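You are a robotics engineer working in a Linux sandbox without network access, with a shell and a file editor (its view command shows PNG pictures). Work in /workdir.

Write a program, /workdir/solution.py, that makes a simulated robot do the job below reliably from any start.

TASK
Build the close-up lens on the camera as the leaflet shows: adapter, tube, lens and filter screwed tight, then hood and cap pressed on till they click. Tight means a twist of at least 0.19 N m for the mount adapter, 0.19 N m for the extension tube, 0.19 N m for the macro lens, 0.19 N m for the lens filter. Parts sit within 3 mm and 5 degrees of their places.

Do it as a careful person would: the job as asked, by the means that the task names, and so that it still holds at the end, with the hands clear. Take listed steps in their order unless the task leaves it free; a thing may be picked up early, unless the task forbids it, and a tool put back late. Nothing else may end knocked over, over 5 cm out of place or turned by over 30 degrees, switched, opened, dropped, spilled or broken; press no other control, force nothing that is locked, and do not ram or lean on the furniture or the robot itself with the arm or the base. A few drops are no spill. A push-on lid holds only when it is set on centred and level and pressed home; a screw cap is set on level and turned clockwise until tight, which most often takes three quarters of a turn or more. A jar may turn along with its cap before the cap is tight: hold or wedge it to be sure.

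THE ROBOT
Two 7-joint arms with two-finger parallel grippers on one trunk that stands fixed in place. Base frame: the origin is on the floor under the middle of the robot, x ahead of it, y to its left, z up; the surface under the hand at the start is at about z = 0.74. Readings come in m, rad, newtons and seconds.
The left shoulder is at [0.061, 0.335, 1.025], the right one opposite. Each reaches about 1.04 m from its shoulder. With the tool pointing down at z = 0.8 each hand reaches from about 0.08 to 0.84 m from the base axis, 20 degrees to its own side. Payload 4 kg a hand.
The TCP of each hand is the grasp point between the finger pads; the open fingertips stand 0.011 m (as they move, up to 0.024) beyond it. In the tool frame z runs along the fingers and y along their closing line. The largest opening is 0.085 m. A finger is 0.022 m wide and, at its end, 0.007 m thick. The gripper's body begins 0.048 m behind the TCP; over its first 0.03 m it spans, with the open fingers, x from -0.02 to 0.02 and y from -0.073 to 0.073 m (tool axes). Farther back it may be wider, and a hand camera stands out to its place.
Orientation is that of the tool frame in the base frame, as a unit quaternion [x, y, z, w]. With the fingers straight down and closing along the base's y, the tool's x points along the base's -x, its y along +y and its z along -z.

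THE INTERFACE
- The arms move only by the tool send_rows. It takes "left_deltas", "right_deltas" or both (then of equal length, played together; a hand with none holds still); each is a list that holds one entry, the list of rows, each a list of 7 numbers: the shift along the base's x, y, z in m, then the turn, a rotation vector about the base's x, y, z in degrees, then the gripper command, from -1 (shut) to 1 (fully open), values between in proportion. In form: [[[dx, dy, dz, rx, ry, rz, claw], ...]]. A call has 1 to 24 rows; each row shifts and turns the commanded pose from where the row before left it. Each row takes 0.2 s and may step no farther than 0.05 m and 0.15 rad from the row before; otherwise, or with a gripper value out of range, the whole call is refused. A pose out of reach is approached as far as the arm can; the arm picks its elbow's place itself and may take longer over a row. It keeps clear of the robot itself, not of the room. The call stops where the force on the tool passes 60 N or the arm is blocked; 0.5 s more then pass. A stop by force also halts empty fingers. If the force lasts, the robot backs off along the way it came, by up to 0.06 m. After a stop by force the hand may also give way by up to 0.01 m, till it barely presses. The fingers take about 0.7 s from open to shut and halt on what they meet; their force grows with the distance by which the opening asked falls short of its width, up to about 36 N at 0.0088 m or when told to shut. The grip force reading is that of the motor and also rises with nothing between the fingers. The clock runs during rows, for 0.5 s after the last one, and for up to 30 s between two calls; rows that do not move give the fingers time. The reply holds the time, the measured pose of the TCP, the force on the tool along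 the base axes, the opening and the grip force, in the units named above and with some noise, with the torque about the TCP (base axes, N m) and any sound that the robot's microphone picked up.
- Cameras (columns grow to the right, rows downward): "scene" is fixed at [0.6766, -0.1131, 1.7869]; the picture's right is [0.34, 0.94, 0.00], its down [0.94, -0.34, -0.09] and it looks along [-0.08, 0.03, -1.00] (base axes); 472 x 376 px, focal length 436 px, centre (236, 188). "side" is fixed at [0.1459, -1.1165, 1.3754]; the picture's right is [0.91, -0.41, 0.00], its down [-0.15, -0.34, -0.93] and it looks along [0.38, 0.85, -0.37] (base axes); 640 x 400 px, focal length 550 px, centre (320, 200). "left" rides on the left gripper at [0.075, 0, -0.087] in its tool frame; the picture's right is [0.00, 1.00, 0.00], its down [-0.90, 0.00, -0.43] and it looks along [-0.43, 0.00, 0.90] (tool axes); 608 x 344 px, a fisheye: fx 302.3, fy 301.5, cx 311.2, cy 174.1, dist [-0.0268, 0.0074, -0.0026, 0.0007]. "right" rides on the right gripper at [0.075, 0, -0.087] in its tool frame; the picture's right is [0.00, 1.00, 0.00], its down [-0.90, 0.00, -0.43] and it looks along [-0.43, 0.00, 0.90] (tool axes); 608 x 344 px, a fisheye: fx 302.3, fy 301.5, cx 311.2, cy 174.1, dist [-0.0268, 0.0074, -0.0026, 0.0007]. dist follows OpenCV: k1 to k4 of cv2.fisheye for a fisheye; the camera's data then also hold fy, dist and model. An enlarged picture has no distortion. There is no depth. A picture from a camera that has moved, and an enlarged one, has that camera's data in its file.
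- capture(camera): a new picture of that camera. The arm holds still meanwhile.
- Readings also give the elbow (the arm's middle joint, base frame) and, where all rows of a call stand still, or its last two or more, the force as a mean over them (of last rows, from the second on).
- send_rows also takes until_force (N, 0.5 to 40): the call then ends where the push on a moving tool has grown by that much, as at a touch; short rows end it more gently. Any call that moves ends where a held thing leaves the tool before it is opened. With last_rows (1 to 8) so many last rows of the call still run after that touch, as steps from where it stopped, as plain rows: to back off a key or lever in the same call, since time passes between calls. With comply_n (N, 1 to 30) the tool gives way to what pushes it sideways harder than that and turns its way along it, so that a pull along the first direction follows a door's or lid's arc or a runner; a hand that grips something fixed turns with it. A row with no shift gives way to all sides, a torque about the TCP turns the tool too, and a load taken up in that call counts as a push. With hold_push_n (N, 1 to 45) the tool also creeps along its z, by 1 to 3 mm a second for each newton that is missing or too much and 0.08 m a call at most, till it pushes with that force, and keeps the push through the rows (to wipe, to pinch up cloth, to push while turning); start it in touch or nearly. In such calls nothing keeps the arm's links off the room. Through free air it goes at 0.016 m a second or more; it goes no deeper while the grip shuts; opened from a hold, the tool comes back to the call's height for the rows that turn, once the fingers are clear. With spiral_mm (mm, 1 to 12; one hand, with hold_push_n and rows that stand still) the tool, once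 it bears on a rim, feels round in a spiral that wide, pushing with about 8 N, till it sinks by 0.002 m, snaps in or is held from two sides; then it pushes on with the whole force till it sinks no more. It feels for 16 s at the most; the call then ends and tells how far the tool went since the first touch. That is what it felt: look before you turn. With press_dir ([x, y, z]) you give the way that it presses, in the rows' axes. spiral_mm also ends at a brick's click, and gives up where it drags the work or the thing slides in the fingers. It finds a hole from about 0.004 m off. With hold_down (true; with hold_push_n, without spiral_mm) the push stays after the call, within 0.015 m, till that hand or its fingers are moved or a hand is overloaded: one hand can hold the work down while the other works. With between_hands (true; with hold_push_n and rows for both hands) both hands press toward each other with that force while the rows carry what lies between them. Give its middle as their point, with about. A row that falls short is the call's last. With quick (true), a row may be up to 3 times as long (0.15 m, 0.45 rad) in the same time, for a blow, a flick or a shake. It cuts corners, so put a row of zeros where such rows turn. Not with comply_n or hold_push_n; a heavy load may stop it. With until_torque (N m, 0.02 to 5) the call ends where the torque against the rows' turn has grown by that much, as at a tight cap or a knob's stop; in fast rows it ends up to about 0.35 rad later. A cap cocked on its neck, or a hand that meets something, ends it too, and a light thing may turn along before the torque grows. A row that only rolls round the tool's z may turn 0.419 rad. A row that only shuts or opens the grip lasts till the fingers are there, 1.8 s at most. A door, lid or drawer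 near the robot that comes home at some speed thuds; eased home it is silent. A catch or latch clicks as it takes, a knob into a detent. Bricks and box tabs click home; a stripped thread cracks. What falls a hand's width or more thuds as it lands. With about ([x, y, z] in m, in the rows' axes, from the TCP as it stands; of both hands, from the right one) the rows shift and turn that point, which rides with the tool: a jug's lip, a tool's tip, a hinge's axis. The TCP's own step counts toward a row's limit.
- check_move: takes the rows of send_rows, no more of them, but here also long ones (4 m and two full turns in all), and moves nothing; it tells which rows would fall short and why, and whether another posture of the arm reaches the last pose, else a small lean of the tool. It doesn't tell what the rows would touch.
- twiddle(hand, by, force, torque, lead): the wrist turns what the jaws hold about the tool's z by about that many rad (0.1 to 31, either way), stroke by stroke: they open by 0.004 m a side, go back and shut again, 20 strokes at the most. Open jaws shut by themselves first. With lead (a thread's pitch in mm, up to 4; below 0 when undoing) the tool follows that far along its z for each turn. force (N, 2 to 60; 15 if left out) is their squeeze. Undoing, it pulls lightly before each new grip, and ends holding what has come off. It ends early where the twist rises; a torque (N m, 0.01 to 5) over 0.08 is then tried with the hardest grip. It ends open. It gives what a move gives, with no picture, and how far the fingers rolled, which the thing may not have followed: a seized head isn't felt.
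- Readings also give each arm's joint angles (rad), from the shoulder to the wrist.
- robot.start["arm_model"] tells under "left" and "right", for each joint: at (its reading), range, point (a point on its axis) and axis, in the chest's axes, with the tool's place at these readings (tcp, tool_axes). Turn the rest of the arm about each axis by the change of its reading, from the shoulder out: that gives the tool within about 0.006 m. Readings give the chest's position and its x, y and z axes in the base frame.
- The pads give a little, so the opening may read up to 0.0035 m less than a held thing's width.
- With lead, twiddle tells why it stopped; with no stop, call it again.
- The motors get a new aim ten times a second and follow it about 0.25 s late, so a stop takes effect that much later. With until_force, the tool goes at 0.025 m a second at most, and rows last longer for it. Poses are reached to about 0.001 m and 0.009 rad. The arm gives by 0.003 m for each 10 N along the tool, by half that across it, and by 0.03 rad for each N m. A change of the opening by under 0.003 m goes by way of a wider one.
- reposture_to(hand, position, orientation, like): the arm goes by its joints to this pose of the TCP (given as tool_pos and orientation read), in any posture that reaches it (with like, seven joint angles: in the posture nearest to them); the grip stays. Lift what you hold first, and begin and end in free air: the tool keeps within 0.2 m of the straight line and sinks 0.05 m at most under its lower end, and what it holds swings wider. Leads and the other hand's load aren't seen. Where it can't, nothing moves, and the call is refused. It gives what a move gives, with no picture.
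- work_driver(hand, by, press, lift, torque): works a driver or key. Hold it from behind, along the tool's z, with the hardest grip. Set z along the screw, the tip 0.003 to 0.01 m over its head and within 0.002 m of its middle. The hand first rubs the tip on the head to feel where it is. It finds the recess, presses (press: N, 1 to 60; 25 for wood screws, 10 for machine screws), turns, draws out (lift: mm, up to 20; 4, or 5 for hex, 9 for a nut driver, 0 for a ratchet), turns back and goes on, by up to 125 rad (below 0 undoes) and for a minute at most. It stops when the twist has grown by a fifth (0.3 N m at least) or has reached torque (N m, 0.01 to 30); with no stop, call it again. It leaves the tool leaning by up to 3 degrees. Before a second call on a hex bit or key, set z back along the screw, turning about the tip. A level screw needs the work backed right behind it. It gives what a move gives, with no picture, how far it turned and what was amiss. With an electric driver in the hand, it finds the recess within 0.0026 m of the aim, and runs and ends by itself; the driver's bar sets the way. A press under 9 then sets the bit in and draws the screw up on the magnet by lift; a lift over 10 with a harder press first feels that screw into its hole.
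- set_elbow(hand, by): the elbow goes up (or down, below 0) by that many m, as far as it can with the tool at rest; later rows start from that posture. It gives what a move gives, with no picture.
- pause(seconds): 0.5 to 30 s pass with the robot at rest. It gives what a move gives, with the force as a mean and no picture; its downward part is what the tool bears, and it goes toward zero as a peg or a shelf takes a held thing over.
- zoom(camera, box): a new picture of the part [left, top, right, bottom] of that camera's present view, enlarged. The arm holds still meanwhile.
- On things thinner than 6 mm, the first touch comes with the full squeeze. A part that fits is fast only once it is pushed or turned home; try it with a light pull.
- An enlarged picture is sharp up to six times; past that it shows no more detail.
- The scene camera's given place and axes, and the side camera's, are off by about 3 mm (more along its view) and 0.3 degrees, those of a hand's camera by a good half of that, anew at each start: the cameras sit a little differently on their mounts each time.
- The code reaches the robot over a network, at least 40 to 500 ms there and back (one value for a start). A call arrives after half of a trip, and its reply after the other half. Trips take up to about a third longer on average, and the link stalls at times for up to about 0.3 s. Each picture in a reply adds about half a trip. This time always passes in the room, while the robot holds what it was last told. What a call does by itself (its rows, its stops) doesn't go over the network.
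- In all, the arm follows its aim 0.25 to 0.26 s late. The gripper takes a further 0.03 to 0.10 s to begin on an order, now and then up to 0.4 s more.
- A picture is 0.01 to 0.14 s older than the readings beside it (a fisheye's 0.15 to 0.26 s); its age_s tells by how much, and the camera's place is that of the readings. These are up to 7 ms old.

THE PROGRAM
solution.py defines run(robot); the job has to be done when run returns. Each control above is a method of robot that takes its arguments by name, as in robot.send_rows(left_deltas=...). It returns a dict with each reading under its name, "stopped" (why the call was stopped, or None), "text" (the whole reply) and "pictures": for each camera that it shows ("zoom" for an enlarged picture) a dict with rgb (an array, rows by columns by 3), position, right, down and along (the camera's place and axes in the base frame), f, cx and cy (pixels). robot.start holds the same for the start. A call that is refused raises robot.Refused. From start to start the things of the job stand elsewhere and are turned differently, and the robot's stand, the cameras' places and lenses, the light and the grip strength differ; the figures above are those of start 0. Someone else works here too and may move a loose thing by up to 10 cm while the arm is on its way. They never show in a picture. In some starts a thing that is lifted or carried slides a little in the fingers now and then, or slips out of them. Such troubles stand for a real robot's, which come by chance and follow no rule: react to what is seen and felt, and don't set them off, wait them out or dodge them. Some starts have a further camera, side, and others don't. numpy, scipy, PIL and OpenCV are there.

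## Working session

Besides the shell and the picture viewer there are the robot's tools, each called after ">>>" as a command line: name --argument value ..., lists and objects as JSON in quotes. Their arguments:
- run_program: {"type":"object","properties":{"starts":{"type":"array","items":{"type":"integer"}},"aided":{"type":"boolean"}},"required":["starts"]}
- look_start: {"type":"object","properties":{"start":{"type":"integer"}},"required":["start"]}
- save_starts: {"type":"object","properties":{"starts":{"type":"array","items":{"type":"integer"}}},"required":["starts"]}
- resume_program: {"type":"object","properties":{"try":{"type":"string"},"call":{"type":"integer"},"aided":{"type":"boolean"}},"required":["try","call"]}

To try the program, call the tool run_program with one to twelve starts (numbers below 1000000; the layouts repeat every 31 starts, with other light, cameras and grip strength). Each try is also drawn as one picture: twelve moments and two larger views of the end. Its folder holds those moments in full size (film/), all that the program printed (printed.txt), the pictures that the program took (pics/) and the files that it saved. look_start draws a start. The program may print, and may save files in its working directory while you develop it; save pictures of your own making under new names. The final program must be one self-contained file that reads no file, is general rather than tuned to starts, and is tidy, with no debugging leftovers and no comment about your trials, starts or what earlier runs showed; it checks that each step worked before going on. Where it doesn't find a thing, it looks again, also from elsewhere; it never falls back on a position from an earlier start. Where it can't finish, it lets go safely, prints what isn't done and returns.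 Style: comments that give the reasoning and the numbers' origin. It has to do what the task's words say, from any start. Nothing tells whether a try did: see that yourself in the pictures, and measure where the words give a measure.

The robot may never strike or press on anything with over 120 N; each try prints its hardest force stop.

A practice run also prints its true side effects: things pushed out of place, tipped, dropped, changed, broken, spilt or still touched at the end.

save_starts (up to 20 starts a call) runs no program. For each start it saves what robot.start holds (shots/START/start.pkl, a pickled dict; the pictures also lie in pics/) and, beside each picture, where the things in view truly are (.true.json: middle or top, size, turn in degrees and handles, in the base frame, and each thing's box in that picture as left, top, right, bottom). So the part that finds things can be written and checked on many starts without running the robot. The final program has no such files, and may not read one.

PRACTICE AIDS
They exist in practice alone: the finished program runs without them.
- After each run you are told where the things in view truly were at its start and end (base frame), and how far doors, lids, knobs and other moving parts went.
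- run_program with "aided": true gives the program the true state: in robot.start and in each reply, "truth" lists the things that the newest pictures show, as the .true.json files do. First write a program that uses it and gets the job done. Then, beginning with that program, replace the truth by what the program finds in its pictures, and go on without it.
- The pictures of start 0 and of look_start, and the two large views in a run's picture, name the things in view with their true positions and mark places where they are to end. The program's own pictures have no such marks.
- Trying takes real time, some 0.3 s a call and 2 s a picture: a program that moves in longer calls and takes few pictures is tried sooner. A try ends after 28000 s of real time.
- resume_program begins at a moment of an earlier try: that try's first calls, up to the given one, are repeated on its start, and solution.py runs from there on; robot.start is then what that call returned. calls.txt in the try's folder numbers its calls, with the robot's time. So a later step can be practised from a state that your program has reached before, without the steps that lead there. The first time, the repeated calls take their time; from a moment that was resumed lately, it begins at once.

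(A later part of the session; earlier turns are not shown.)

```bash
cd /workdir && head -5 runs/014_start30/calls.txt; grep -v go_to runs/014_start9/log.txt | grep -v " \. [lr] " | grep -v "= fit\|= settle\|= search\|> inspect\|= inspect\|measure_grip\|approach"| cut -c1-250 | sed -n 12,75p
```

```text
1 0.4 s check_move
2 4.0 s send_rows
3 4.3 s check_move
4 8.2 s send_rows
5 8.6 s capture
  56.9  camera_error [ 0.113  0.644 -1.889] centre [ 597.361 -119.447] [0.6, -0.12, 0.761]
  56.9  > locate  adapter
  56.9   > survey  []
 145.9          cap (734.3 -325.8 753.4 tilt 19.0 az 0) 0.65 TRUE [ 732 -327  754] tilt 19
 145.9          filter (647.0 -3.3 757.4 tilt 2.7 az 148) 0.66 TRUE [646  -2 757] tilt 0
 145.9          tube (519.2 193.3 761.9 tilt 24.0 az 90) 0.64 TRUE [518 194 763] tilt 24
 145.9          lens (587.5 -90.6 815.5 tilt 83.4 az -0) 0.34 TRUE [ 775 -172  776] tilt 59
 145.9          hood (648.1 129.5 765.4 tilt 0.4 az 179) 0.80 TRUE [647 130 766] tilt 0
 145.9          adapter (485.7 -158.3 759.4 tilt 0.5 az -61) 0.60 TRUE [ 484 -160  760] tilt 0
 193.4          adapter (485.2 -159.3 759.6 tilt 0.3 az 28) 0.84 TRUE [ 484 -160  760] tilt 0
 193.4  = locate -> (485.2 -159.3 759.7 tilt 0.3 az 37) TRUE [ 484 -160  760] tilt 0 68s
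 193.4  > pick_up  adapter (485.2 -159.3 759.7 tilt 0.3 az 37)
 193.4   = pickups  [left, right] adapter (485.2 -159.3 759.7 tilt 0.3 az 37)  [0.406 0.   ] [] -> [48: St(left c6.1 p[ 485 -159  777] tilt0 roll89 o74)] TRUE [ 484 -160  760] tilt 0 9s
 237.1  > deliver  left
 237.1   = deliveries  left adapter (0.3 -0.5 17.2 tilt 179.7 az 90) [0.406 0.   ]  -> (5.016 table (406.4 0.0 749.5 tilt 0.0 az 0) [30: St(left c0.0 p[406   0 767] tilt0 roll64 o74)]) TRUE [ 483 -160  826] tilt 0 
 243.1   > set_down  St(left c0.0 p[406   0 767] tilt0 roll64 o74) (406.4 0.0 749.5 tilt 0.0 az 0)
 256.9  > locate  adapter
 279.0          adapter (406.9 0.5 749.1 tilt 0.6 az -59) 0.79 TRUE [406   0 749] tilt 0
 279.0  = locate -> (406.9 0.5 749.1 tilt 0.6 az -52) TRUE [406   0 749] tilt 0 3s
 279.0  > pick_up  adapter (406.9 0.5 749.1 tilt 0.6 az -52)
 279.0   = pickups  [left, right] adapter (406.9 0.5 749.1 tilt 0.6 az -52)  [ 0.406 -0.16 ] [] -> [48: St(left c6.0 p[407   0 764] tilt1 roll174 o74)] TRUE [406   0 749] tilt 0 8s
 319.6  > deliver  left
 319.6   = deliveries  left adapter (-0.4 0.2 16.6 tilt 179.0 az 153) [0.406 0.   ]  -> (5.051 table (406.4 0.0 749.5 tilt 0.0 az 0) [30: St(left c0.1 p[406  -1 766] tilt1 roll66 o74)]) TRUE [406  -1 814] tilt 0 
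 327.4   > set_down  St(left c0.1 p[406  -1 766] tilt1 roll66 o74) (406.4 0.0 749.5 tilt 0.0 az 0)
 341.3  > locate  adapter
 356.6          adapter (407.2 -0.1 748.9 tilt 0.1 az 120) 0.77 TRUE [407   0 749] tilt 0
 356.6  = locate -> (407.3 -0.1 748.9 tilt 0.3 az 131) TRUE [407   0 749] tilt 0 3s
 356.6  > pick_up  adapter (407.3 -0.1 748.9 tilt 0.3 az 131)
 356.6   = pickups  [left, right] adapter (407.3 -0.1 748.9 tilt 0.3 az 131)  [ 0.406 -0.16 ] [] -> [48: St(left c6.0 p[407   0 764] tilt0 roll173 o74)] TRUE [407   0 749] tilt 0 9s
 392.4  > deliver  left
 392.4   = deliveries  left adapter (0.1 -0.1 15.4 tilt 179.8 az 90) [0.406 0.   ]  -> (5.011 table (406.4 0.0 749.5 tilt 0.0 az 0) [30: St(left c0.0 p[406   0 765] tilt0 roll64 o74)]) TRUE [407   0 816] tilt 0 
 400.3   > set_down  St(left c0.0 p[406   0 765] tilt0 roll64 o74) (406.4 0.0 749.5 tilt 0.0 az 0)
 414.6  > locate  adapter
 429.5          adapter (406.8 0.5 749.5 tilt 0.8 az -78) 0.80 TRUE [406   1 749] tilt 0
 429.5  = locate -> (406.8 0.5 749.5 tilt 0.8 az -84) TRUE [406   1 749] tilt 0 3s
 429.5  > pick_up  adapter (406.8 0.5 749.5 tilt 0.8 az -84)
 429.5   = pickups  [left, right] adapter (406.8 0.5 749.5 tilt 0.8 az -84)  [ 0.406 -0.16 ] [] -> [48: St(left c6.0 p[407   0 765] tilt1 roll145 o74)] TRUE [406   1 749] tilt 0 10s
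 470.1  > deliver  left
 470.1   = deliveries  left adapter (0.1 -0.1 13.6 tilt 179.1 az 156) [0.406 0.   ]  -> (5.547 table (406.4 0.0 749.5 tilt 0.0 az 0) [30: St(left c0.5 p[406   0 763] tilt1 roll66 o74)]) TRUE [407   0 815] tilt 1 
 477.3   > set_down  St(left c0.5 p[406   0 763] tilt1 roll66 o74) (406.4 0.0 749.5 tilt 0.0 az 0)
 490.9  > locate  adapter
 506.1          adapter (407.6 0.2 749.0 tilt 0.3 az -41) 0.79 TRUE [407   0 749] tilt 0
 506.1  = locate -> (407.6 0.2 748.9 tilt 0.3 az -28) TRUE [407   0 749] tilt 0 3s
 506.1  > pick_up  adapter (407.6 0.2 748.9 tilt 0.3 az -28)
 506.1   = pickups  [left, right] adapter (407.6 0.2 748.9 tilt 0.3 az -28)  [ 0.406 -0.16 ] [] -> [48: St(left c6.0 p[408   0 764] tilt0 roll193 o74)] TRUE [407   0 749] tilt 0 9s
 540.0  > deliver  left
 540.0   = deliveries  left adapter (-0.1 -0.0 15.2 tilt 179.8 az 169) [0.406 0.   ]  -> (5.009 table (406.4 0.0 749.5 tilt 0.0 az 0) [30: St(left c0.0 p[406   0 765] tilt0 roll64 o74)]) TRUE [406  -1 813] tilt 0 
 548.3   > set_down  St(left c0.0 p[406   0 765] tilt0 roll64 o74) (406.4 0.0 749.5 tilt 0.0 az 0)
 562.5  > locate  adapter
 582.9          adapter (408.0 0.7 749.0 tilt 0.7 az -48) 0.79 TRUE [407   0 749] tilt 0
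 582.9  = locate -> (408.0 0.7 748.9 tilt 0.6 az -57) TRUE [407   0 749] tilt 0 3s
 582.9  > pick_up  adapter (408.0 0.7 748.9 tilt 0.6 az -57)
 582.9   = pickups  [left, right] adapter (408.0 0.7 748.9 tilt 0.6 az -57)  [ 0.406 -0.16 ] [] -> [48: St(left c6.0 p[408   1 764] tilt1 roll164 o74)] TRUE [407   0 749] tilt 0 10s
 624.6  > deliver  left
 624.6   = deliveries  left adapter (-0.1 0.1 15.3 tilt 178.9 az 146) [0.406 0.   ]  -> (5.057 table (406.4 0.0 749.5 tilt 0.0 az 0) [30: St(left c0.1 p[406   0 765] tilt1 roll66 o74)]) TRUE [407  -1 813] tilt 0 
 632.1   > set_down  St(left c0.1 p[406   0 765] tilt1 roll66 o74) (406.4 0.0 749.5 tilt 0.0 az 0)
 646.0  > locate  adapter
 660.9          adapter (407.4 -0.2 748.9 tilt 0.7 az -89) 0.79 TRUE [407   0 749] tilt 0
 660.9  = locate -> (407.4 -0.1 749.0 tilt 0.8 az -94) TRUE [407   0 749] tilt 0 3s
 660.9  > pick_up  adapter (407.4 -0.1 749.0 tilt 0.8 az -94)
 660.9   = pickups  [left, right] adapter (407.4 -0.1 749.0 tilt 0.8 az -94)  [ 0.406 -0.16 ] [] -> [48: St(left c6.0 p[407   0 764] tilt1 roll135 o74)] TRUE [407   0 749] tilt 0 9s
 696.2  > deliver  left
 696.2   = deliveries  left adapter (0.4 0.1 15.1 tilt 178.8 az 178) [0.406 0.   ]  -> (5.062 table (406.4 0.0 749.5 tilt 0.0 az 0) [30: St(left c0.1 p[407   0 765] tilt1 roll66 o74)]) TRUE [408   0 814] tilt 0 
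 703.5   > set_down  St(left c0.1 p[407   0 765] tilt1 roll66 o74) (406.4 0.0 749.5 tilt 0.0 az 0)
```

```bash
cd /workdir && grep -n -A8 "> set_down" runs/014_start30/log.txt runs/014_start7/log.txt -h | cut -c1-210
```

```text
115: 184.7    > set_down  St(left c1.5 p[600  83 824] tilt29 roll54 o74) (595.5 79.2 803.5 tilt 0.0 az 0)
116- 195.3       . l 9 {'until_force': 5} [599.9  84.2 845.9] t28.9 F [-0.5  0.   0.1] Mz -0.01 w55.0 j [ 1.  -0.1  1.4  2.1] 
117- 198.0       . l 4 {'until_force': 5} [600.2  84.2 832. ] t29.6 F [-0.1 -0.3 -0.8] Mz 0.02 w55.0 j [ 1.1 -0.1  1.4  2.2] 
118- 201.5       . l 15 {'until_force': 3} [601.   85.5 823.4] t29.5 F [ 0.4  0.2 -0.7] Mz -0.01 w55.0 j [ 1.1 -0.1  1.4  2.2] stopped in row 10 (left hand): the force on the tool changed by as much as 
119- 203.8       . l 1  [600.7  85.1 823.4] t29.3 F [-0.6  0.3 -0.8] Mz 0.02 w74.4 j [ 1.1 -0.1  1.4  2.2] 
120- 206.3       . l 4 {'until_force': 5} [599.6  85.7 839.6] t29.3 F [-0.5  0.6  0.5] Mz 0.00 w74.4 j [ 1.1 -0.1  1.4  2.1] 
121- 206.3  > locate  adapter
122- 206.3   > inspect  adapter (595.8 79.7 802.9 tilt 0.3 az 77)
123- 206.3    > go_to  [174: St(left c0.0 p[596  80 927] tilt0 roll108 o85)]
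--
212: 439.3    > set_down  St(left c0.5 p[595  79 835] tilt1 roll56 o68) (595.4 79.3 824.5 tilt 0.0 az 0)
213- 447.5       . l 9 {'until_force': 5} [596.2  79.1 855.1] t0.6 F [ 0.6  0.4 -0.8] Mz 0.01 w49.2 j [ 0.9 -0.5  1.2  1.9] 
214- 450.0       . l 4 {'until_force': 5} [597.9  78.8 842.6] t0.7 F [ 0.8 -0.4 -1.1] Mz -0.03 w49.2 j [ 0.9 -0.5  1.1  1.9] 
215- 453.4       . l 15 {'until_force': 3} [597.1  77.2 837.5] t0.7 F [-1.2 -1.2  0.4] Mz 0.02 w49.2 j [ 0.9 -0.5  1.1  1.9] stopped in row 8 (left hand): the force on the tool changed by as much as w
216- 455.4       . l 1  [597.1  77.2 837.5] t0.7 F [-0.1  0.8  0.1] Mz -0.05 w68.4 j [ 0.9 -0.5  1.1  1.9] 
217- 458.0       . l 4 {'until_force': 5} [596.9  76.6 852.2] t0.7 F [ 0.  -0.2  1. ] Mz -0.01 w68.4 j [ 0.9 -0.5  1.2  1.9] 
218- 458.0  > locate  tube
219- 458.0   > inspect  tube (596.6 77.3 826.8 tilt 0.3 az -162)
220- 458.0    > go_to  [145: St(left c0.0 p[597  77 951] tilt0 roll99 o85)]
--
312: 719.2    > set_down  St(right c0.3 p[597  79 879] tilt7 roll221 o72) (596.0 78.8 867.5 tilt 0.0 az 0)
313- 730.4       . r 9 {'until_force': 5} [597.2  79.3 902.4] t6.9 F [-0.2 -0.1 -2.9] Mz 0.02 w52.8 j [ 0.9  0.3  1.3 -0.6] 
314- 732.9       . r 4 {'until_force': 5} [596.1  79.6 890. ] t6.9 F [ 0.1 -0.7 -2.4] Mz 0.04 w52.8 j [ 0.9  0.3  1.2 -0.6] 
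315- 737.1       . r 16 {'until_force': 3} [595.8  80.4 880.1] t6.9 F [ 0.5 -0.2 -2.5] Mz 0.00 w52.8 j [ 1.   0.3  1.2 -0.6] stopped in row 13 (right hand): the force on the tool changed by as much as
316- 739.1       . r 1  [596.5  79.6 880. ] t6.4 F [ 0.2 -0.3 -0.5] Mz 0.00 w72.5 j [ 1.   0.3  1.2 -0.6] 
317- 741.8       . r 4 {'until_force': 5} [595.5  80.3 895.7] t6.4 F [0.  0.4 0.6] Mz 0.00 w72.5 j [ 0.9  0.3  1.3 -0.6] 
318- 741.8  > locate  lens
319- 741.8   > inspect  lens (595.5 79.4 867.5 tilt 0.1 az -128)
320- 741.8    > go_to  [180: St(left c0.0 p[595  79 992] tilt0 roll115 o85)]
--
416: 998.6    > set_down  St(right c0.9 p[594  79 921] tilt7 roll177 o70) (596.0 79.0 900.5 tilt 0.0 az 0)
417-1007.3       . r 9 {'until_force': 5} [594.6  78.9 940.6] t6.1 F [-0.1 -0.6 -1.4] Mz -0.01 w51.4 j [0.9 0.2 1.3 0.1] 
418-1009.8       . r 4 {'until_force': 5} [595.1  78.7 928.7] t6.2 F [-0.1  0.7 -0.1] Mz 0.01 w51.4 j [0.9 0.1 1.3 0.1] 
419-1013.6       . r 15 {'until_force': 3} [593.7  77.9 922.6] t6.3 F [ 0.  -0.1 -0.2] Mz 0.03 w51.4 j [0.9 0.1 1.3 0.1] stopped in row 11 (right hand): the force on the tool changed by as much as
420-1015.6       . r 1  [594.5  78.4 922.5] t6.3 F [-0.8 -0.2  0. ] Mz -0.02 w70.3 j [0.9 0.1 1.3 0.1] 
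421-1018.3       . r 4 {'until_force': 5} [594.   78.  936.6] t6.3 F [-0.6  0.9  0.6] Mz 0.00 w70.3 j [0.9 0.1 1.3 0.1] 
422-1018.3  > locate  filter
423-1018.3   > inspect  filter (596.2 78.5 902.1 tilt 0.1 az 172)
424-1018.3    > go_to  [210: St(left c0.0 p[ 596   79 1027] tilt0 roll102 o85)]
--
521:1264.2    > set_down  St(left c0.0 p[597  79 930] tilt1 roll55 o72) (595.3 79.7 914.5 tilt 0.0 az 0)
522-1272.2       . l 9 {'until_force': 5} [597.1  80.3 952.6] t0.7 F [-0.4  1.   0.1] Mz -0.01 w53.1 j [ 0.8 -0.7  1.4  1.9] 
523-1274.8       . l 4 {'until_force': 5} [596.2  79.6 940.3] t0.4 F [-0.4 -0.1  0.7] Mz 0.01 w53.1 j [ 0.8 -0.7  1.4  1.9] 
524-1278.5       . l 16 {'until_force': 3} [596.5  79.8 930.5] t0.7 F [ 0.  -0.1  0. ] Mz 0.00 w53.1 j [ 0.9 -0.7  1.4  1.9] stopped in row 11 (left hand): the force on the tool changed by as much as  heard=sna
525-1280.6       . l 1  [595.6  79.5 930.7] t0.7 F [-0.4 -0.2  0.1] Mz 0.00 w72.5 j [ 0.9 -0.7  1.4  1.9] 
526-1283.2       . l 4 {'until_force': 5} [595.6  79.1 947.1] t0.7 F [ 0.4  0.5 -0.4] Mz -0.01 w72.5 j [ 0.8 -0.7  1.4  1.9] 
527-1283.2  > locate  hood
528-1283.2   > inspect  hood (595.4 80.0 915.4 tilt 0.1 az -100)
529-1283.2    > go_to  [180: St(left c0.0 p[ 595   80 1040] tilt0 roll113 o85)]
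--
112: 192.3    > set_down  St(right c0.7 p[646  31 821] tilt0 roll111 o74) (647.2 30.7 803.5 tilt 0.0 az 0)
113- 199.4       . r 9 {'until_force': 5} [645.2  31.3 845. ] t0.5 F [0.5 0.1 0.2] Mz 0.02 w55.5 j [ 1.2 -0.5  1.4  1. ] 
114- 201.8       . r 4 {'until_force': 5} [645.4  31.5 831.2] t0.4 F [ 0.7  0.5 -1.4] Mz 0.02 w55.5 j [ 1.2 -0.5  1.4  1. ] 
115- 206.1       . r 16 {'until_force': 3} [645.9  31.5 821.1] t0.6 F [-0.5  0.1  0.5] Mz -0.01 w55.5 j [ 1.2 -0.5  1.4  1. ] stopped in row 15 (right hand): the force on the tool changed by as much as
116- 207.9       . r 1  [645.8  31.5 821.1] t0.6 F [-0.6 -0.2 -0.6] Mz 0.04 w74.0 j [ 1.2 -0.5  1.4  1. ] 
117- 210.3       . r 4 {'until_force': 5} [645.6  32.5 837.1] t0.6 F [-0.1 -0.1 -0.4] Mz 0.04 w74.0 j [ 1.2 -0.5  1.4  1. ] 
118- 210.3  > locate  adapter
119- 210.3   > inspect  adapter (647.0 31.5 802.8 tilt 0.2 az -80)
120- 210.3    > go_to  [174: St(left c0.1 p[647  31 927] tilt0 roll109 o85)]
--
212: 447.8    > set_down  St(left c0.7 p[645  29 839] tilt15 roll61 o68) (646.7 30.3 824.5 tilt 0.0 az 0)
213- 458.4       . l 9 {'until_force': 5} [644.6  28.7 860.5] t14.4 F [-0.2 -0.1 -1.2] Mz -0.02 w49.9 j [ 1.  -0.6  1.1  1.8] 
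214- 460.7       . l 4 {'until_force': 5} [644.7  29.1 847.8] t14.4 F [-1.   0.8 -1.2] Mz 0.02 w49.9 j [ 1.  -0.5  1.1  1.8] 
215- 464.3       . l 16 {'until_force': 3} [644.   30.3 839.2] t14.6 F [-0.3 -0.7  0. ] Mz 0.06 w49.9 j [ 1.  -0.5  1.1  1.8] stopped in row 11 (left hand): the force on the tool changed by as much as 
216- 466.2       . l 1  [644.   30.2 839.3] t14.6 F [-0.4  0.3 -0.2] Mz 0.00 w68.0 j [ 1.  -0.5  1.1  1.8] 
217- 468.6       . l 4 {'until_force': 5} [644.4  30.5 854.5] t14.6 F [0.9 0.9 0.8] Mz -0.01 w68.0 j [ 1.  -0.5  1.1  1.8] 
218- 468.6  > locate  tube
219- 468.6   > inspect  tube (647.1 31.2 825.7 tilt 0.3 az 161)
220- 468.6    > go_to  [180: St(left c0.4 p[647  31 950] tilt0 roll124 o85)]
--
311: 729.9    > set_down  St(left c0.2 p[646  31 881] tilt0 roll137 o72) (646.5 30.6 867.5 tilt 0.0 az 0)
312- 737.6       . l 9 {'until_force': 5} [646.1  30.4 901.9] t0.3 F [ 0.4  0.4 -2. ] Mz -0.05 w53.7 j [ 1.  -0.1  1.4  0.7] 
313- 740.0       . l 4 {'until_force': 5} [646.6  30.9 889.3] t0.3 F [-0.5  0.  -2.2] Mz 0.01 w53.7 j [ 1.  -0.1  1.4  0.7] 
314- 743.3       . l 15 {'until_force': 3} [646.6  31.5 881.2] t0.2 F [ 0.2 -0.1 -2.7] Mz 0.01 w53.7 j [ 1.  -0.1  1.4  0.7] stopped in row 10 (left hand): the force on the tool changed by as much as 
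315- 745.1       . l 1  [647.7  31.7 881.3] t0.2 F [-0.2 -0.1  0.2] Mz -0.02 w72.3 j [ 1.  -0.1  1.4  0.7] 
316- 747.5       . l 4 {'until_force': 5} [646.7  31.3 896.5] t0.2 F [0.2 0.4 0.1] Mz -0.02 w72.3 j [ 1.  -0.1  1.4  0.7] 
317- 747.5  > locate  lens
318- 747.5   > inspect  lens (647.1 30.6 867.5 tilt 0.2 az 2)
319- 747.5    > go_to  [210: St(left c0.6 p[634  37 991] tilt7 roll112 o85)]
--
410: 970.9    > set_down  St(left c3.5 p[648  36 922] tilt39 roll76 o70) (646.3 29.8 900.5 tilt 0.0 az 0)
411- 978.2       . l 9 {'until_force': 5} [647.3  35.1 944.8] t40.1 F [ 0.4  0.4 -0.2] Mz -0.02 w50.7 j [ 1.  -0.6  1.2  1.5] 
412- 980.5       . l 4 {'until_force': 5} [646.4  35.8 931.5] t39.9 F [ 0.3 -0.1  0.6] Mz 0.01 w50.7 j [ 1.  -0.6  1.2  1.6] 
413- 983.6       . l 16 {'until_force': 3} [646.6  35.  924.3] t40.0 F [-0.6  0.5 -0.5] Mz -0.01 w50.7 j [ 1.  -0.6  1.2  1.6] stopped in row 9 (left hand): the force on the tool changed by as much as w
414- 985.6       . l 1  [647.2  34.4 924.8] t39.4 F [ 1.  -0.3 -0.3] Mz -0.02 w69.9 j [ 1.  -0.6  1.2  1.6] 
415- 988.0       . l 4 {'until_force': 5} [647.1  33.7 938.9] t39.4 F [-0.3  1.1 -0.2] Mz -0.01 w69.9 j [ 1.  -0.6  1.2  1.5] 
416- 988.0  > locate  filter
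417- 988.0   > inspect  filter (646.0 29.3 902.4 tilt 0.2 az 125)
418- 988.0    > go_to  [145: St(left c0.7 p[ 633   36 1026] tilt7 roll129 o85)]
--
519:1226.4    > set_down  St(left c0.3 p[644  30 933] tilt7 roll209 o72) (646.4 30.7 914.5 tilt 0.0 az 0)
520-1233.7       . l 9 {'until_force': 5} [644.6  30.7 953.3] t6.5 F [-0.2 -0.6 -0.5] Mz -0.01 w54.1 j [ 0.8 -0.1  1.3 -0.5] 
521-1236.0       . l 4 {'until_force': 5} [644.6  30.4 941.1] t6.5 F [-0.3  0.  -0.5] Mz 0.02 w54.1 j [ 0.8 -0.1  1.3 -0.5] 
522-1238.9       . l 15 {'until_force': 3} [643.8  30.1 937.2] t6.5 F [-0.3  0.8 -0.2] Mz 0.00 w54.1 j [ 0.8 -0.1  1.3 -0.5] stopped in row 8 (left hand): the force on the tool changed by as much as w
523-1240.7       . l 1  [643.8  30.1 937.1] t6.5 F [ 0.5 -0.4 -0.2] Mz 0.01 w71.8 j [ 0.8 -0.1  1.3 -0.5] 
524-1243.1       . l 4 {'until_force': 5} [644.1  30.7 951.3] t6.5 F [ 0.2 -1.1  0.2] Mz 0.01 w71.8 j [ 0.8 -0.1  1.3 -0.5] 
525-1243.1  > locate  hood
526-1243.1   > inspect  hood (646.7 29.7 919.4 tilt 0.2 az 145)
527-1243.1    > go_to  [145: St(left c0.7 p[ 633   37 1043] tilt7 roll118 o85)]
--
1037:2037.8    > set_down  St(left c0.3 p[644  30 933] tilt7 roll210 o72) (647.9 29.0 914.5 tilt 0.0 az 0)
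1038-2045.8       . l 9 {'until_force': 5} [646.5  29.4 955.3] t6.7 F [ 0.3 -0.2 -0.2] Mz 0.02 w54.0 j [ 0.8  0.1  1.3 -0.5] 
1039-2048.2       . l 4 {'until_force': 5} [645.1  29.9 942.8] t6.7 F [ 0.9 -0.1 -1.2] Mz -0.01 w54.0 j [ 0.8  0.1  1.3 -0.5] 
1040-2052.1       . l 16 {'until_force': 3} [645.7  29.5 934.1] t6.3 F [ 1.  -1.3  0. ] Mz -0.03 w54.0 j [ 0.9  0.1  1.3 -0.5] stopped in row 12 (left hand): the force on the tool changed by as much as  heard=s
1041-2053.9       . l 1  [645.7  30.  934.5] t6.3 F [ 0.5  0.4 -0.6] Mz 0.00 w71.9 j [ 0.9  0.1  1.3 -0.5] 
1042-2056.3       . l 4 {'until_force': 5} [646.2  30.7 950.1] t6.3 F [ 0.2 -0.6 -0.3] Mz 0.01 w71.9 j [ 0.9  0.1  1.3 -0.5] 
1043-2056.3  > locate  hood
1044-2056.3   > inspect  hood (647.9 29.1 915.5 tilt 0.2 az 13)
1045-2056.3    > go_to  [150: St(left c1.2 p[ 634   36 1039] tilt7 roll283 o85)]
```

```bash
cd /workdir && awk '/> screw/{c=1} /> locate/{c=0} c==1' runs/014_start7/log.txt | cut -c1-250 | head -70
```

```text
 252.8   > screw  left adapter
 316.6      . l twiddle {'by': 16, 'force': 15, 'torque': 0.25, 'lead': 1} [645.7  30.8 820.3] t0.5 F [-0.3  0.3 -0.3] Mz 0.04 w69.9 j [ 1.1 -0.7  1.3  2.9]  fingers rolled=15.359
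 352.2      . l twiddle {'by': 16, 'force': 15, 'torque': 0.25, 'lead': 1} [645.8  30.1 820. ] t0.4 F [ 0.   0.  -0.3] Mz 0.03 w69.9 j [ 1.  -0.1  1.2  0.3] the twist at the wrist rose to the torque asked for fingers rolled=3.194
 354.4      . l 4  [645.8  30.1 819.9] t0.4 F [ 0.8 -0.6 -0.6] Mz 0.00 w69.9 j [ 1.  -0.1  1.2  0.3] 
 356.7      . l 1  [646.   30.3 820.1] t0.5 F [0.1 0.  0.6] Mz 0.03 w56.1 j [ 1.  -0.1  1.2  0.3] 
 358.9      . l 4  [645.7  30.4 820.1] t0.5 F [ 2.2  0.7 -1. ] Mz 0.36 w56.1 j [ 1.  -0.1  1.2  0.3] 
 360.6     . l 1  [644.9  30.1 819.9] t0.4 F [0.7 0.6 0.8] Mz -0.01 w69.9 j [ 1.  -0.1  1.2  0.3] 
 363.0     . l 4 {'until_force': 5} [646.2  30.6 836.2] t0.4 F [-0.6  0.2  0.2] Mz -0.03 w69.9 j [ 1.  -0.1  1.3  0.3] 
 515.3   > screw  left tube
 581.0      . l twiddle {'by': 16, 'force': 15, 'torque': 0.25, 'lead': 1} [646.2  30.2 838.9] t0.7 F [ 0.  -1.8  0. ] Mz 0.03 w74.2 j [ 1.1 -0.6  1.3  2.8]  fingers rolled=15.184
 618.2      . l twiddle {'by': 16, 'force': 15, 'torque': 0.25, 'lead': 1} [646.2  30.2 839.2] t0.6 F [ 0.  -0.2  0. ] Mz 0.01 w75.0 j [ 1.  -0.1  1.3  0.3] the twist at the wrist rose to the torque asked for fingers rolled=3.368
 620.6      . l 4  [646.2  30.3 839.2] t0.6 F [ 0.1  0.4 -0.9] Mz -0.02 w63.5 j [ 1.  -0.1  1.3  0.3] 
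 622.9      . l 1  [646.2  30.3 839.3] t0.6 F [ 0.7 -0.2  0.8] Mz 0.01 w49.2 j [ 1.  -0.1  1.3  0.3] 
 625.1      . l 4  [646.1  30.2 839.3] t0.6 F [-1.2  1.7 -0.1] Mz 0.33 w49.2 j [ 1.  -0.1  1.3  0.3] 
 626.9     . l 1  [646.3  29.5 838.9] t0.6 F [1.  0.6 0.7] Mz 0.00 w64.8 j [ 1.  -0.1  1.3  0.3] 
 629.3     . l 4 {'until_force': 5} [646.5  30.  854.6] t0.6 F [ 0.8  0.1 -1.1] Mz -0.01 w64.8 j [ 1.  -0.1  1.3  0.3] 
 784.6   > screw  left lens
 847.5      . l twiddle {'by': 16, 'force': 15, 'torque': 0.25, 'lead': 1} [646.2  30.6 897.1] t0.6 F [ 0.   0.1 -0.3] Mz -0.03 w68.5 j [ 1.  -0.6  1.4  2.8]  fingers rolled=15.184
 884.4      . l twiddle {'by': 16, 'force': 15, 'torque': 0.25, 'lead': 1} [645.9  30.6 897. ] t0.7 F [ 0.   0.6 -0.3] Mz 0.01 w67.5 j [ 1.  -0.1  1.4  0.4] the twist at the wrist rose to the torque asked for fingers rolled=3.491
 886.6      . l 4  [645.9  30.6 897. ] t0.7 F [ 0.6  0.2 -0.7] Mz -0.02 w67.5 j [ 1.  -0.1  1.4  0.4] 
 888.9      . l 1  [646.   30.7 897.2] t0.8 F [ 0.3  0.5 -0.5] Mz -0.03 w53.1 j [ 1.  -0.1  1.4  0.4] 
 891.1      . l 4  [645.8  30.8 897.2] t0.8 F [-1.1  0.4  2.1] Mz 0.35 w53.1 j [ 1.  -0.1  1.4  0.4] 
 892.9     . l 1  [646.   30.  896.3] t0.8 F [ 0.2 -0.2 -0.2] Mz -0.03 w68.3 j [ 1.  -0.1  1.4  0.4] 
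 895.3     . l 4 {'until_force': 5} [645.6  30.7 911.1] t0.8 F [-0.2  0.1  0.3] Mz 0.02 w68.3 j [ 1.  -0.1  1.4  0.4] 
1021.5   > screw  left filter
1084.1      . l twiddle {'by': 16, 'force': 15, 'torque': 0.25, 'lead': 1} [645.7  30.5 920.9] t0.6 F [ 0.4 -0.2 -0.6] Mz -0.01 w64.7 j [ 1.  -0.6  1.5  2.8]  fingers rolled=15.184
1120.5      . l twiddle {'by': 16, 'force': 15, 'torque': 0.25, 'lead': 1} [646.2  30.7 921. ] t0.7 F [ 0.5 -0.3  0.6] Mz -0.02 w65.2 j [ 1.  -0.1  1.4  0.3] the twist at the wrist rose to the torque asked for fingers rolled=3.368
1122.7      . l 4  [646.2  30.7 921. ] t0.7 F [ 0.7 -0.2 -0.3] Mz 0.02 w66.3 j [ 1.  -0.1  1.4  0.3] 
1125.2      . l 1  [646.2  30.7 921.2] t0.7 F [0.3 0.3 0.2] Mz 0.01 w51.0 j [ 1.  -0.1  1.4  0.3] 
1127.4      . l 4  [646.1  30.8 921.2] t0.6 F [-0.6 -0.9  0.6] Mz 0.30 w51.0 j [ 1.  -0.1  1.4  0.4] 
1129.5      . l 4  [646.2  30.7 921.1] t0.7 F [-0.2 -0.8  1.4] Mz 0.32 w50.6 j [ 1.  -0.1  1.4  0.4] 
1131.8      . l 4  [645.8  30.8 921.1] t0.8 F [ 2.6 -0.7  2. ] Mz 0.30 w50.6 j [ 1.  -0.1  1.4  0.4] 
1134.0      . l 4  [645.9  30.6 921.1] t0.5 F [2.1 0.6 1.1] Mz 0.28 w50.6 j [ 1.  -0.1  1.4  0.4] 
1136.2      . l 4  [645.9  30.6 921.1] t0.7 F [1.6 2.8 0.2] Mz 0.34 w51.3 j [ 1.  -0.1  1.4  0.5] 
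1138.3      . l 4  [646.   30.4 921.1] t0.6 F [1.  3.3 1.4] Mz 0.35 w51.3 j [ 1.  -0.1  1.5  0.5] 
1140.6      . l 4  [646.1  30.3 921.1] t0.6 F [0.3 3.1 1.2] Mz 0.29 w51.3 j [ 1.  -0.1  1.5  0.5] 
1142.7      . l 4  [646.1  30.4 921.1] t0.5 F [0.7 1.8 0.3] Mz 0.29 w51.3 j [ 1.  -0.1  1.5  0.5] 
1144.9      . l 4  [645.9  30.5 921.1] t0.4 F [ 3.4  0.3 -0.2] Mz 0.32 w51.3 j [ 1.  -0.1  1.5  0.5] 
1147.0      . l 4  [645.7  30.5 921.1] t0.5 F [ 2.3  0.6 -0.1] Mz 0.27 w51.3 j [ 1.  -0.1  1.4  0.5] 
1149.3      . l 4  [646.   30.7 921.1] t0.6 F [ 2.  -3.1 -0.7] Mz 0.33 w51.3 j [ 1.  -0.1  1.4  0.6] 
1151.5      . l 4  [646.1  30.8 921.1] t0.6 F [ 0.8 -2.8  0.9] Mz 0.35 w51.3 j [ 1.  -0.1  1.5  0.6] 
1153.7      . l 4  [645.7  30.9 921.1] t0.7 F [ 3.3 -3.3 -0.6] Mz 0.41 w51.3 j [ 1.  -0.1  1.4  0.6] 
1155.5     . l 1  [645.3  31.6 921.8] t0.6 F [-0.1  0.1 -0.3] Mz -0.01 w66.5 j [ 1.  -0.1  1.4  0.6] 
1157.9     . l 4 {'until_force': 5} [645.8  31.3 936.1] t0.7 F [ 0.1  0.2 -0.2] Mz 0.00 w66.5 j [ 1.  -0.1  1.5  0.6] 
```

```bash
cd /workdir && awk '/> press/{c=1} /> locate/{c=0} c==1 || /= locate.*(91[0-9]|92[0-9])\.[0-9] tilt/' runs/014_start7/log.txt | cut -c1-150 | head -45;  awk '$1>1900 && $1<2010' runs/014_start7/log.txt | grep -v go_to | cut -c1-170; grep -h heard runs/014_*/log.txt | sed 's/\(.\{90\}\).*heard/\1 heard/'
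```

```text
1259.7  = locate -> (646.3 30.7 917.0 tilt 0.4 az -133) TRUE [646  31 917] tilt 0 4s
1279.2   > press  left hood
1281.8      . l 1  [645.   30.7 932.1] t0.3 F [ 0.5 -0.6 -0.8] Mz 0.00 w53.5 j [ 1.  -0.2  1.5  0.3] 
1284.5      . l 6 {'hold_push_n': 16} [645.9  30.4 930.5] t0.6 F [-2.6  2.1 15.5] Mz -0.06 w53.5 j [ 1.  -0.2  1.5  0.3]  heard=snap
1286.7      . l 4  [646.   30.3 930.5] t0.5 F [-1.1  2.5 13.6] Mz -0.01 w53.5 j [ 1.  -0.2  1.5  0.3] 
1288.9      . l 4  [646.   30.3 930.5] t0.5 F [-2.   1.8 13.6] Mz -0.08 w53.5 j [ 1.  -0.2  1.5  0.3] 
1291.1      . l 4  [646.   30.3 930.5] t0.5 F [-1.   2.  13.6] Mz -0.05 w53.5 j [ 1.  -0.2  1.5  0.3] 
1293.3      . l 4  [645.9  30.2 930.4] t0.6 F [-0.2  1.6 13. ] Mz -0.08 w53.5 j [ 1.  -0.2  1.5  0.3] 
1295.5      . l 4  [646.1  30.2 930.5] t0.4 F [-2.1  2.  10.9] Mz -0.05 w53.5 j [ 1.  -0.2  1.5  0.3] 
1297.6      . l 4  [646.1  30.3 930.5] t0.5 F [-0.1  0.9 10. ] Mz -0.04 w53.5 j [ 1.  -0.2  1.5  0.3] 
1299.8      . l 4  [646.1  30.3 930.4] t0.4 F [-0.6  1.8 10. ] Mz -0.04 w53.5 j [ 1.  -0.2  1.5  0.3] 
1302.1      . l 4  [646.2  30.1 930.4] t0.5 F [-0.7  1.8  8.7] Mz -0.09 w53.5 j [ 1.  -0.2  1.5  0.3] 
1304.3      . l 4  [646.2  30.1 930.4] t0.5 F [0.2 0.7 8.6] Mz -0.08 w53.5 j [ 1.  -0.2  1.5  0.3] 
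1306.5      . l 4  [645.9  30.3 930.4] t0.6 F [ 1.5 -0.7  7.4] Mz -0.03 w53.5 j [ 1.  -0.2  1.5  0.3] 
1308.7      . l 4  [646.1  30.2 930.4] t0.6 F [-0.6  0.7  5.5] Mz -0.07 w53.1 j [ 1.  -0.2  1.5  0.3] 
1310.8      . l 4  [646.2  30.1 930.5] t0.5 F [1.  1.  5.4] Mz -0.05 w53.1 j [ 1.  -0.2  1.5  0.3] 
1313.0      . l 4  [646.2  30.1 930.5] t0.5 F [0.1 0.3 5.8] Mz -0.05 w53.1 j [ 1.  -0.2  1.5  0.3] 
1315.2      . l 4  [646.1  30.4 930.6] t0.5 F [ 1.2 -0.9  3.8] Mz -0.05 w53.1 j [ 1.  -0.2  1.5  0.3] 
1315.2   ! press Setback('the lens hood has not clicked in')
1317.0     . l 1  [644.6  30.9 927.6] t0.3 F [ 0.3  0.7 -0.1] Mz 0.01 w68.5 j [ 1.  -0.2  1.5  0.3] 
1317.0  ! fasten Setback('the lens hood has not clicked in')
1317.0  > recover 
1331.3  = locate -> (646.5 30.2 915.7 tilt 0.5 az -128) TRUE [646  30 916] tilt 0 4s
1347.4   > press  left hood
1351.4      . l 1  [646.2  29.8 929.6] t0.3 F [ 0.1 -0.4  1. ] Mz 0.01 w53.2 j [ 1.  -0.2  1.5  0.3] 
1354.0      . l 6 {'hold_push_n': 16} [646.4  29.4 929.2] t0.7 F [-3.5  3.  15.3] Mz -0.05 w53.2 j [ 1.  -0.2  1.5  0.3] 
1356.2      . l 4  [646.4  29.2 929.2] t0.7 F [-2.8  2.8 15. ] Mz -0.08 w53.2 j [ 1.  -0.2  1.5  0.3] 
1358.4      . l 4  [646.4  29.2 929.1] t0.7 F [-1.9  1.7 14.1] Mz -0.05 w53.2 j [ 1.  -0.2  1.5  0.3] 
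1360.6      . l 4  [646.4  29.2 929.1] t0.7 F [-0.6  1.6 13.6] Mz -0.08 w53.2 j [ 1.  -0.2  1.5  0.3] 
1362.8      . l 4  [646.7  29.1 929.1] t0.6 F [-3.   1.6 13.2] Mz -0.08 w53.2 j [ 1.  -0.2  1.5  0.3] 
1365.0      . l 4  [646.3  29.1 929.1] t0.8 F [ 1.4  2.1 11.4] Mz -0.08 w53.2 j [ 1.  -0.2  1.5  0.3] 
1367.1      . l 4  [646.5  29.1 929.1] t0.7 F [-0.4  1.9 10.4] Mz -0.05 w53.2 j [ 1.  -0.2  1.5  0.3] 
1369.3      . l 4  [646.7  29.1 929.1] t0.7 F [-1.3  1.6  9.2] Mz -0.07 w53.2 j [ 1.  -0.2  1.5  0.3] 
1371.4      . l 4  [646.7  29.1 929.1] t0.7 F [-1.   2.3  9.3] Mz -0.05 w53.2 j [ 1.  -0.2  1.5  0.3] 
1373.6      . l 4  [646.7  29.1 929.1] t0.7 F [-0.4  0.5  8. ] Mz -0.06 w53.2 j [ 1.  -0.2  1.5  0.3] 
1375.8      . l 4  [646.7  29.  929.1] t0.6 F [-0.7  1.1  7. ] Mz -0.09 w53.2 j [ 1.  -0.2  1.5  0.3] 
1378.0      . l 4  [646.7  29.  929.2] t0.6 F [-0.4  0.3  5.5] Mz -0.08 w53.2 j [ 1.  -0.2  1.5  0.3] 
1380.2      . l 4  [646.6  28.9 929.1] t0.5 F [0.4 1.4 5.2] Mz -0.04 w53.2 j [ 1.  -0.2  1.5  0.3] 
1382.4      . l 4  [646.6  28.9 929.1] t0.5 F [0.1 0.8 5.6] Mz -0.05 w53.2 j [ 1.  -0.2  1.5  0.3] 
1384.6      . l 4  [646.5  28.9 929. ] t0.5 F [-0.2  1.6  4.6] Mz -0.04 w53.2 j [ 1.  -0.2  1.5  0.3] 
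1384.6   ! press Setback('the lens hood has not clicked in')
1386.8     . l 1  [646.5  29.  929. ] t0.4 F [-1.1 -0.7  0.1] Mz 0.04 w68.5 j [ 1.  -0.2  1.5  0.3] 
1386.8  ! fasten Setback('the lens hood has not clicked in')
1386.8  > recover 
1401.6  = locate -> (646.7 29.7 915.7 tilt 0.4 az -158) TRUE [646  30 916] tilt 0 3s
1901.8       . l 10  [ 633.6   37.7 1039.7] t7.1 F [-0.5  0.9  0.6] Mz -0.02 w85.2 j [ 0.8 -0.3  1.5  1.3] 
1910.8       . l 24  [ 633.6   35.  1039.7] t7.3 F [-0.1  0.4  0.6] Mz 0.00 w85.2 j [ 0.8  0.3  1.5 -1.6] 
1912.8       . l 3  [ 634.1   36.  1039.6] t7.1 F [-0.2 -0.2 -0.8] Mz 0.01 w85.2 j [ 0.8  0.3  1.5 -1.7] 
1912.8    = search  [hood] [pic116, pic117] [ 0.601 -0.018] [0.695 0.076] 0.00035 -> {hood:((648.0 29.1 916.1 tilt 0.5 az -125) 0.8286)}  5s
1912.8          hood (648.0 29.1 916.1 tilt 0.5 az -125) 0.83 TRUE [647  29 916] tilt 0
1912.8    = settle hood [(647.9 29.1 916.2 tilt 0.5 az -144)] [pic116, pic117] 0.00035 -> ((648.0 29.0 916.1 tilt 0.5 az -156) 0.8502) TRUE [647  29 916] tilt 0 
1912.8    = fit hood (648.0 29.0 916.1 tilt 0.5 az -156) [pic116, pic117] 0.0015 3 -> ((648.0 29.0 916.1 tilt 0.4 az -144) 0.8212) TRUE [647  29 916] tilt 0 
1912.8   = inspect -> (648.0 29.0 916.1 tilt 0.4 az -144) TRUE [647  29 916] tilt 0 8s
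1912.8  = locate -> (648.0 29.0 916.1 tilt 0.4 az -144) TRUE [647  29 916] tilt 0 8s
1912.8  > fasten  hood (648.0 29.0 916.1 tilt 0.4 az -144)
1912.8   > straddle  hood (648.0 29.0 916.1 tilt 0.4 az -144)
1929.1       . l 20  [646.7  27.7 970.8] t0.3 F [-0.5  0.3  0. ] Mz -0.01 w68.4 j [ 1.  -0.1  1.6  0.4] 
1929.1    > approach  St(left c2.9 p[648  29 930] tilt0 roll157 o68) hood (648.0 29.0 916.1 tilt 0.4 az -144)
1929.1     = fit hood (648.0 29.0 916.1 tilt 0.4 az -144) [pic118] [0.002, 0.002, 0.0003] 1 -> ((647.8 28.6 915.9 tilt 0.3 az -101) 0.8707) TRUE [647  29 916] tilt 0 
1934.8       . l 7 {'until_force': 5} [647.5  28.5 931.2] t0.1 F [0.4 0.  0.3] Mz -0.01 w68.4 j [ 1.  -0.1  1.5  0.4] 
1934.8     = fit hood (647.8 28.6 915.9 tilt 0.3 az -101) [pic119] [0.002, 0.002, 0.0003] 1 -> ((647.6 28.7 915.5 tilt 0.3 az -118) 0.8544) TRUE [647  29 916] tilt 0 
1938.5       . l 3 {'until_force': 5} [647.7  28.4 930.1] t0.1 F [ 0.6  0.9 -0.2] Mz 0.05 w68.4 j [ 1.  -0.1  1.5  0.4] 
1938.5    = approach -> (647.6 28.7 915.5 tilt 0.3 az -118) TRUE [647  29 916] tilt 0 
1938.5   = straddle -> left TRUE [647  29 916] tilt 0 
1938.5   > press  left hood
1940.9      . l 1  [647.7  28.5 930.3] t0.2 F [-0.2 -0.5 -0.5] Mz 0.01 w52.7 j [ 1.  -0.1  1.5  0.4] 
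1943.5      . l 6 {'hold_push_n': 16} [647.7  28.3 930.1] t0.5 F [-1.9  3.5 16.3] Mz -0.03 w52.7 j [ 1.  -0.1  1.5  0.4] 
1945.8      . l 4  [647.6  28.2 930.1] t0.5 F [-1.6  1.8 14.5] Mz -0.05 w52.7 j [ 1.  -0.1  1.5  0.4] 
1948.1      . l 4  [647.6  28.2 930.1] t0.5 F [-2.7  2.2 14.5] Mz -0.04 w52.7 j [ 1.  -0.1  1.5  0.4] 
1950.3      . l 4  [647.9  28.2 930.1] t0.3 F [-3.7  3.4 13.6] Mz -0.05 w52.7 j [ 1.  -0.1  1.5  0.4] 
1952.4      . l 4  [647.8  28.2 930.1] t0.4 F [-3.2  1.4 12.2] Mz 0.02 w52.7 j [ 1.  -0.1  1.5  0.4] 
1954.6      . l 4  [647.8  28.2 930.1] t0.4 F [-2.1  2.  11.3] Mz 0.01 w52.7 j [ 1.  -0.1  1.5  0.4] 
1956.8      . l 4  [647.8  28.2 930.1] t0.2 F [-1.4  0.6 10.8] Mz 0.01 w52.7 j [ 1.  -0.1  1.5  0.4] 
1959.1      . l 4  [647.8  28.1 930.1] t0.2 F [-1.2  1.5 11. ] Mz 0.04 w52.7 j [ 1.  -0.1  1.5  0.4] 
1961.3      . l 4  [647.6  28.2 930.1] t0.3 F [-0.7  0.7  9. ] Mz -0.01 w52.7 j [ 1.  -0.1  1.5  0.4] 
1963.6      . l 4  [647.6  28.2 930.1] t0.3 F [0.1 1.  8.5] Mz -0.01 w52.7 j [ 1.  -0.1  1.5  0.4] 
1965.8      . l 4  [647.5  28.3 930.1] t0.3 F [0.5 0.3 7. ] Mz -0.01 w52.7 j [ 1.  -0.1  1.5  0.4] 
1968.0      . l 4  [647.5  28.4 930. ] t0.5 F [1.2 0.1 5.7] Mz 0.00 w52.7 j [ 1.  -0.1  1.5  0.4] 
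1970.5      . l 4  [648.2  28.4 930. ] t0.2 F [-0.7 -0.2  4.3] Mz -0.03 w52.7 j [ 1.  -0.1  1.5  0.4] 
1972.7      . l 4  [648.1  28.4 930. ] t0.2 F [-0.5  1.   4.7] Mz -0.02 w52.7 j [ 1.  -0.1  1.5  0.4] 
1974.9      . l 4  [647.9  28.4 930. ] t0.3 F [0.5 0.1 2.8] Mz 0.02 w52.7 j [ 1.  -0.1  1.5  0.4] 
1974.9   ! press Setback('the lens hood has not clicked in')
1976.7     . l 1  [646.7  28.4 928.1] t0.3 F [0.7 0.4 0. ] Mz -0.02 w68.5 j [ 1.  -0.1  1.5  0.4] 
1976.7  ! fasten Setback('the lens hood has not clicked in')
1976.7  > recover 
1976.7  > locate  hood
1976.7   > inspect  hood (648.0 29.0 916.1 tilt 0.4 az -144)
1981.4       . l 9  [ 635.    36.9 1038.8] t6.8 F [-1.1  0.7  0. ] Mz 0.02 w85.4 j [ 0.8 -0.2  1.5  1.1] 
1990.3       . l 24  [ 636.4   36.  1038.6] t7.1 F [ 0.3  0.3 -0.7] Mz -0.03 w85.4 j [ 0.8  0.3  1.5 -1.7] 
1992.3       . l 3  [ 636.5   36.1 1037.2] t7.0 F [ 1.6  0.5 -0.4] Mz 0.02 w85.4 j [ 0.8  0.3  1.5 -1.8] 
1992.3    = search  [hood] [pic120, pic121] [ 0.601 -0.018] [0.695 0.076] 0.00035 -> {hood:((648.2 28.9 915.7 tilt 0.3 az -151) 0.8461)}  4s
1992.3          hood (648.2 28.9 915.7 tilt 0.3 az -151) 0.85 TRUE [647  29 916] tilt 0
1992.3    = settle hood [(648.0 29.0 916.1 tilt 0.4 az -144)] [pic120, pic121] 0.00035 -> ((648.2 28.9 915.7 tilt 0.3 az -137) 0.845) TRUE [647  29 916] tilt 0 
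1992.3    = fit hood (648.2 28.9 915.7 tilt 0.3 az -151) [pic120, pic121] 0.0015 3 -> ((648.1 28.9 915.8 tilt 0.4 az -100) 0.8031) TRUE [647  29 916] tilt 0 
1992.3   = inspect -> (648.1 28.9 915.8 tilt 0.4 az -100) TRUE [647  29 916] tilt 0 6s
1992.3  = locate -> (648.1 28.9 915.8 tilt 0.4 az -100) TRUE [647  29 916] tilt 0 6s
1992.3  > pick_up  hood (648.1 28.9 915.8 tilt 0.4 az -100)
1992.3   = pickups  [left, right] hood (648.1 28.9 915.8 tilt 0.4 az -100)  [0.455 0.   ] [] -> [62: St(left c1.6 p[647  31 934] tilt7 roll144 o72)] TRUE [647  29 916] ti
1278.5       . l 16 {'until_force': 3} [596.5  79.8 930.5] t0.7 F [ 0.  -0.1  0. ] Mz 0.00 heard=snap
1284.5      . l 6 {'hold_push_n': 16} [645.9  30.4 930.5] t0.6 F [-2.6  2.1 15.5] Mz -0.06 heard=snap
2028.0     . l 4 {'until_force': 5} [645.7  29.7 952.8] t6.4 F [ 0.2  0.1 -0.8] Mz -0.02 w heard=pop
2052.1       . l 16 {'until_force': 3} [645.7  29.5 934.1] t6.3 F [ 1.  -1.3  0. ] Mz -0.0 heard=snap
```

```bash
cd /workdir && cat dev/data.py; awk '$1>2010 && $1<2032' runs/014_start7/log.txt | grep " \. " | cut -c1-170;  for s in 3 7 22 30 62; do grep -h -B1 "^ *[0-9.]*  > locate" runs/014_start$s/log.txt | grep "^ *[0-9.]*   = locate" | cut -c1-110; done
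```

```text
import pickle,glob,cv2,numpy as np,json
def load_run(path):
    d=pickle.load(open(path,'rb'))
    for e in d['D']:
        p=e['pic']; p['rgb']=cv2.imdecode(p['rgb'],1)
        for k in('position','right','down','along','dist'):
            if k in p and p[k] is not None: p[k]=np.array(p[k],float)
        t=e['truth']; 
        if isinstance(t,dict): t=t['things']
        e['truth']={x['name']:x for x in t}
    return d
RUNS=sorted(glob.glob('/workdir/runs/01[01]_start*/data.pkl'),key=lambda s:int(s.split('start')[1].split('/')[0]))
def save(im,f='/workdir/m.png'): cv2.imwrite(f,im[...,::-1])
def grid(ims,cols,w):
    ims=[cv2.resize(i,(w,int(i.shape[0]*w/i.shape[1])),interpolation=cv2.INTER_AREA if i.shape[1]>w else cv2.INTER_CUBIC) for i in ims]
    h=max(i.shape[0] for i in ims); rows=(len(ims)+cols-1)//cols
    G=np.zeros((h*rows,w*cols,3),np.uint8)
    for k,i in enumerate(ims): G[h*(k//cols):h*(k//cols)+i.shape[0],w*(k%cols):w*(k%cols+1)]=i
    return G
R12={int(s.split('start')[1].split('/')[0]):s for s in glob.glob('/workdir/runs/012_start*/data.pkl')}
2013.0      . l 22  [646.6  31.7 997.3] t6.8 F [-0.4  0.4 -0.1] Mz -0.01 w72.5 j [ 0.8 -0.2  1.5  0.6] 
2019.1      . l 9 {'until_force': 5} [647.   30.  934.6] t6.8 F [ 0.   0.6 -1.2] Mz -0.03 w72.5 j [ 0.9 -0.2  1.3  0.6] 
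2022.8      . l 3 {'until_force': 5} [646.   30.1 933.6] t6.8 F [0.  0.3 0.5] Mz 0.01 w72.5 j [ 0.9 -0.2  1.3  0.6] 
2025.4     . l 1  [646.4  30.1 933.8] t6.4 F [0.  0.2 0.5] Mz -0.01 w54.0 j [ 0.9 -0.2  1.3  0.6] 
2028.0     . l 4 {'until_force': 5} [645.7  29.7 952.8] t6.4 F [ 0.2  0.1 -0.8] Mz -0.02 w54.0 j [ 0.9 -0.2  1.3  0.6]  heard=pop
2030.5     . l 5  [ 645.5   28.9 1000.5] t6.4 F [ 0.7  0.2 -0.8] Mz -0.02 w54.0 j [ 0.9 -0.2  1.5  0.6] 
 350.8   = locate -> (696.6 -119.6 801.1 tilt 0.1 az 55) TRUE [ 696 -120  801] tilt 0 4s
 635.0   = locate -> (696.3 -119.1 821.6 tilt 0.1 az 22) TRUE [ 696 -120  822] tilt 0 8s
 378.2   = locate -> (646.4 30.4 800.3 tilt 0.1 az -147) TRUE [646  30 801] tilt 0 4s
 645.1   = locate -> (646.5 30.6 821.4 tilt 0.3 az -48) TRUE [646  31 822] tilt 0 8s
 910.6   = locate -> (646.5 30.6 865.0 tilt 0.1 az -127) TRUE [646  31 865] tilt 0 6s
1172.1   = locate -> (646.4 30.7 898.9 tilt 0.3 az -149) TRUE [646  31 899] tilt 0 4s
 364.6   = locate -> (595.0 -118.4 800.3 tilt 0.1 az 120) TRUE [ 596 -119  801] tilt 0 4s
 622.0   = locate -> (594.9 -118.4 820.9 tilt 0.0 az -154) TRUE [ 596 -119  822] tilt 0 8s
 375.8   = locate -> (595.4 79.6 800.6 tilt 0.2 az -32) TRUE [596  80 801] tilt 0 5s
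 639.8   = locate -> (595.6 79.5 821.5 tilt 0.1 az 154) TRUE [596  80 822] tilt 0 7s
 930.7   = locate -> (595.5 79.6 865.1 tilt 0.0 az -149) TRUE [596  80 865] tilt 0 6s
1206.5   = locate -> (595.7 79.6 898.9 tilt 0.3 az -117) TRUE [596  80 899] tilt 0 3s
 525.9   = locate -> (644.6 -69.3 800.4 tilt 0.2 az 59) TRUE [646 -69 801] tilt 0 5s
```

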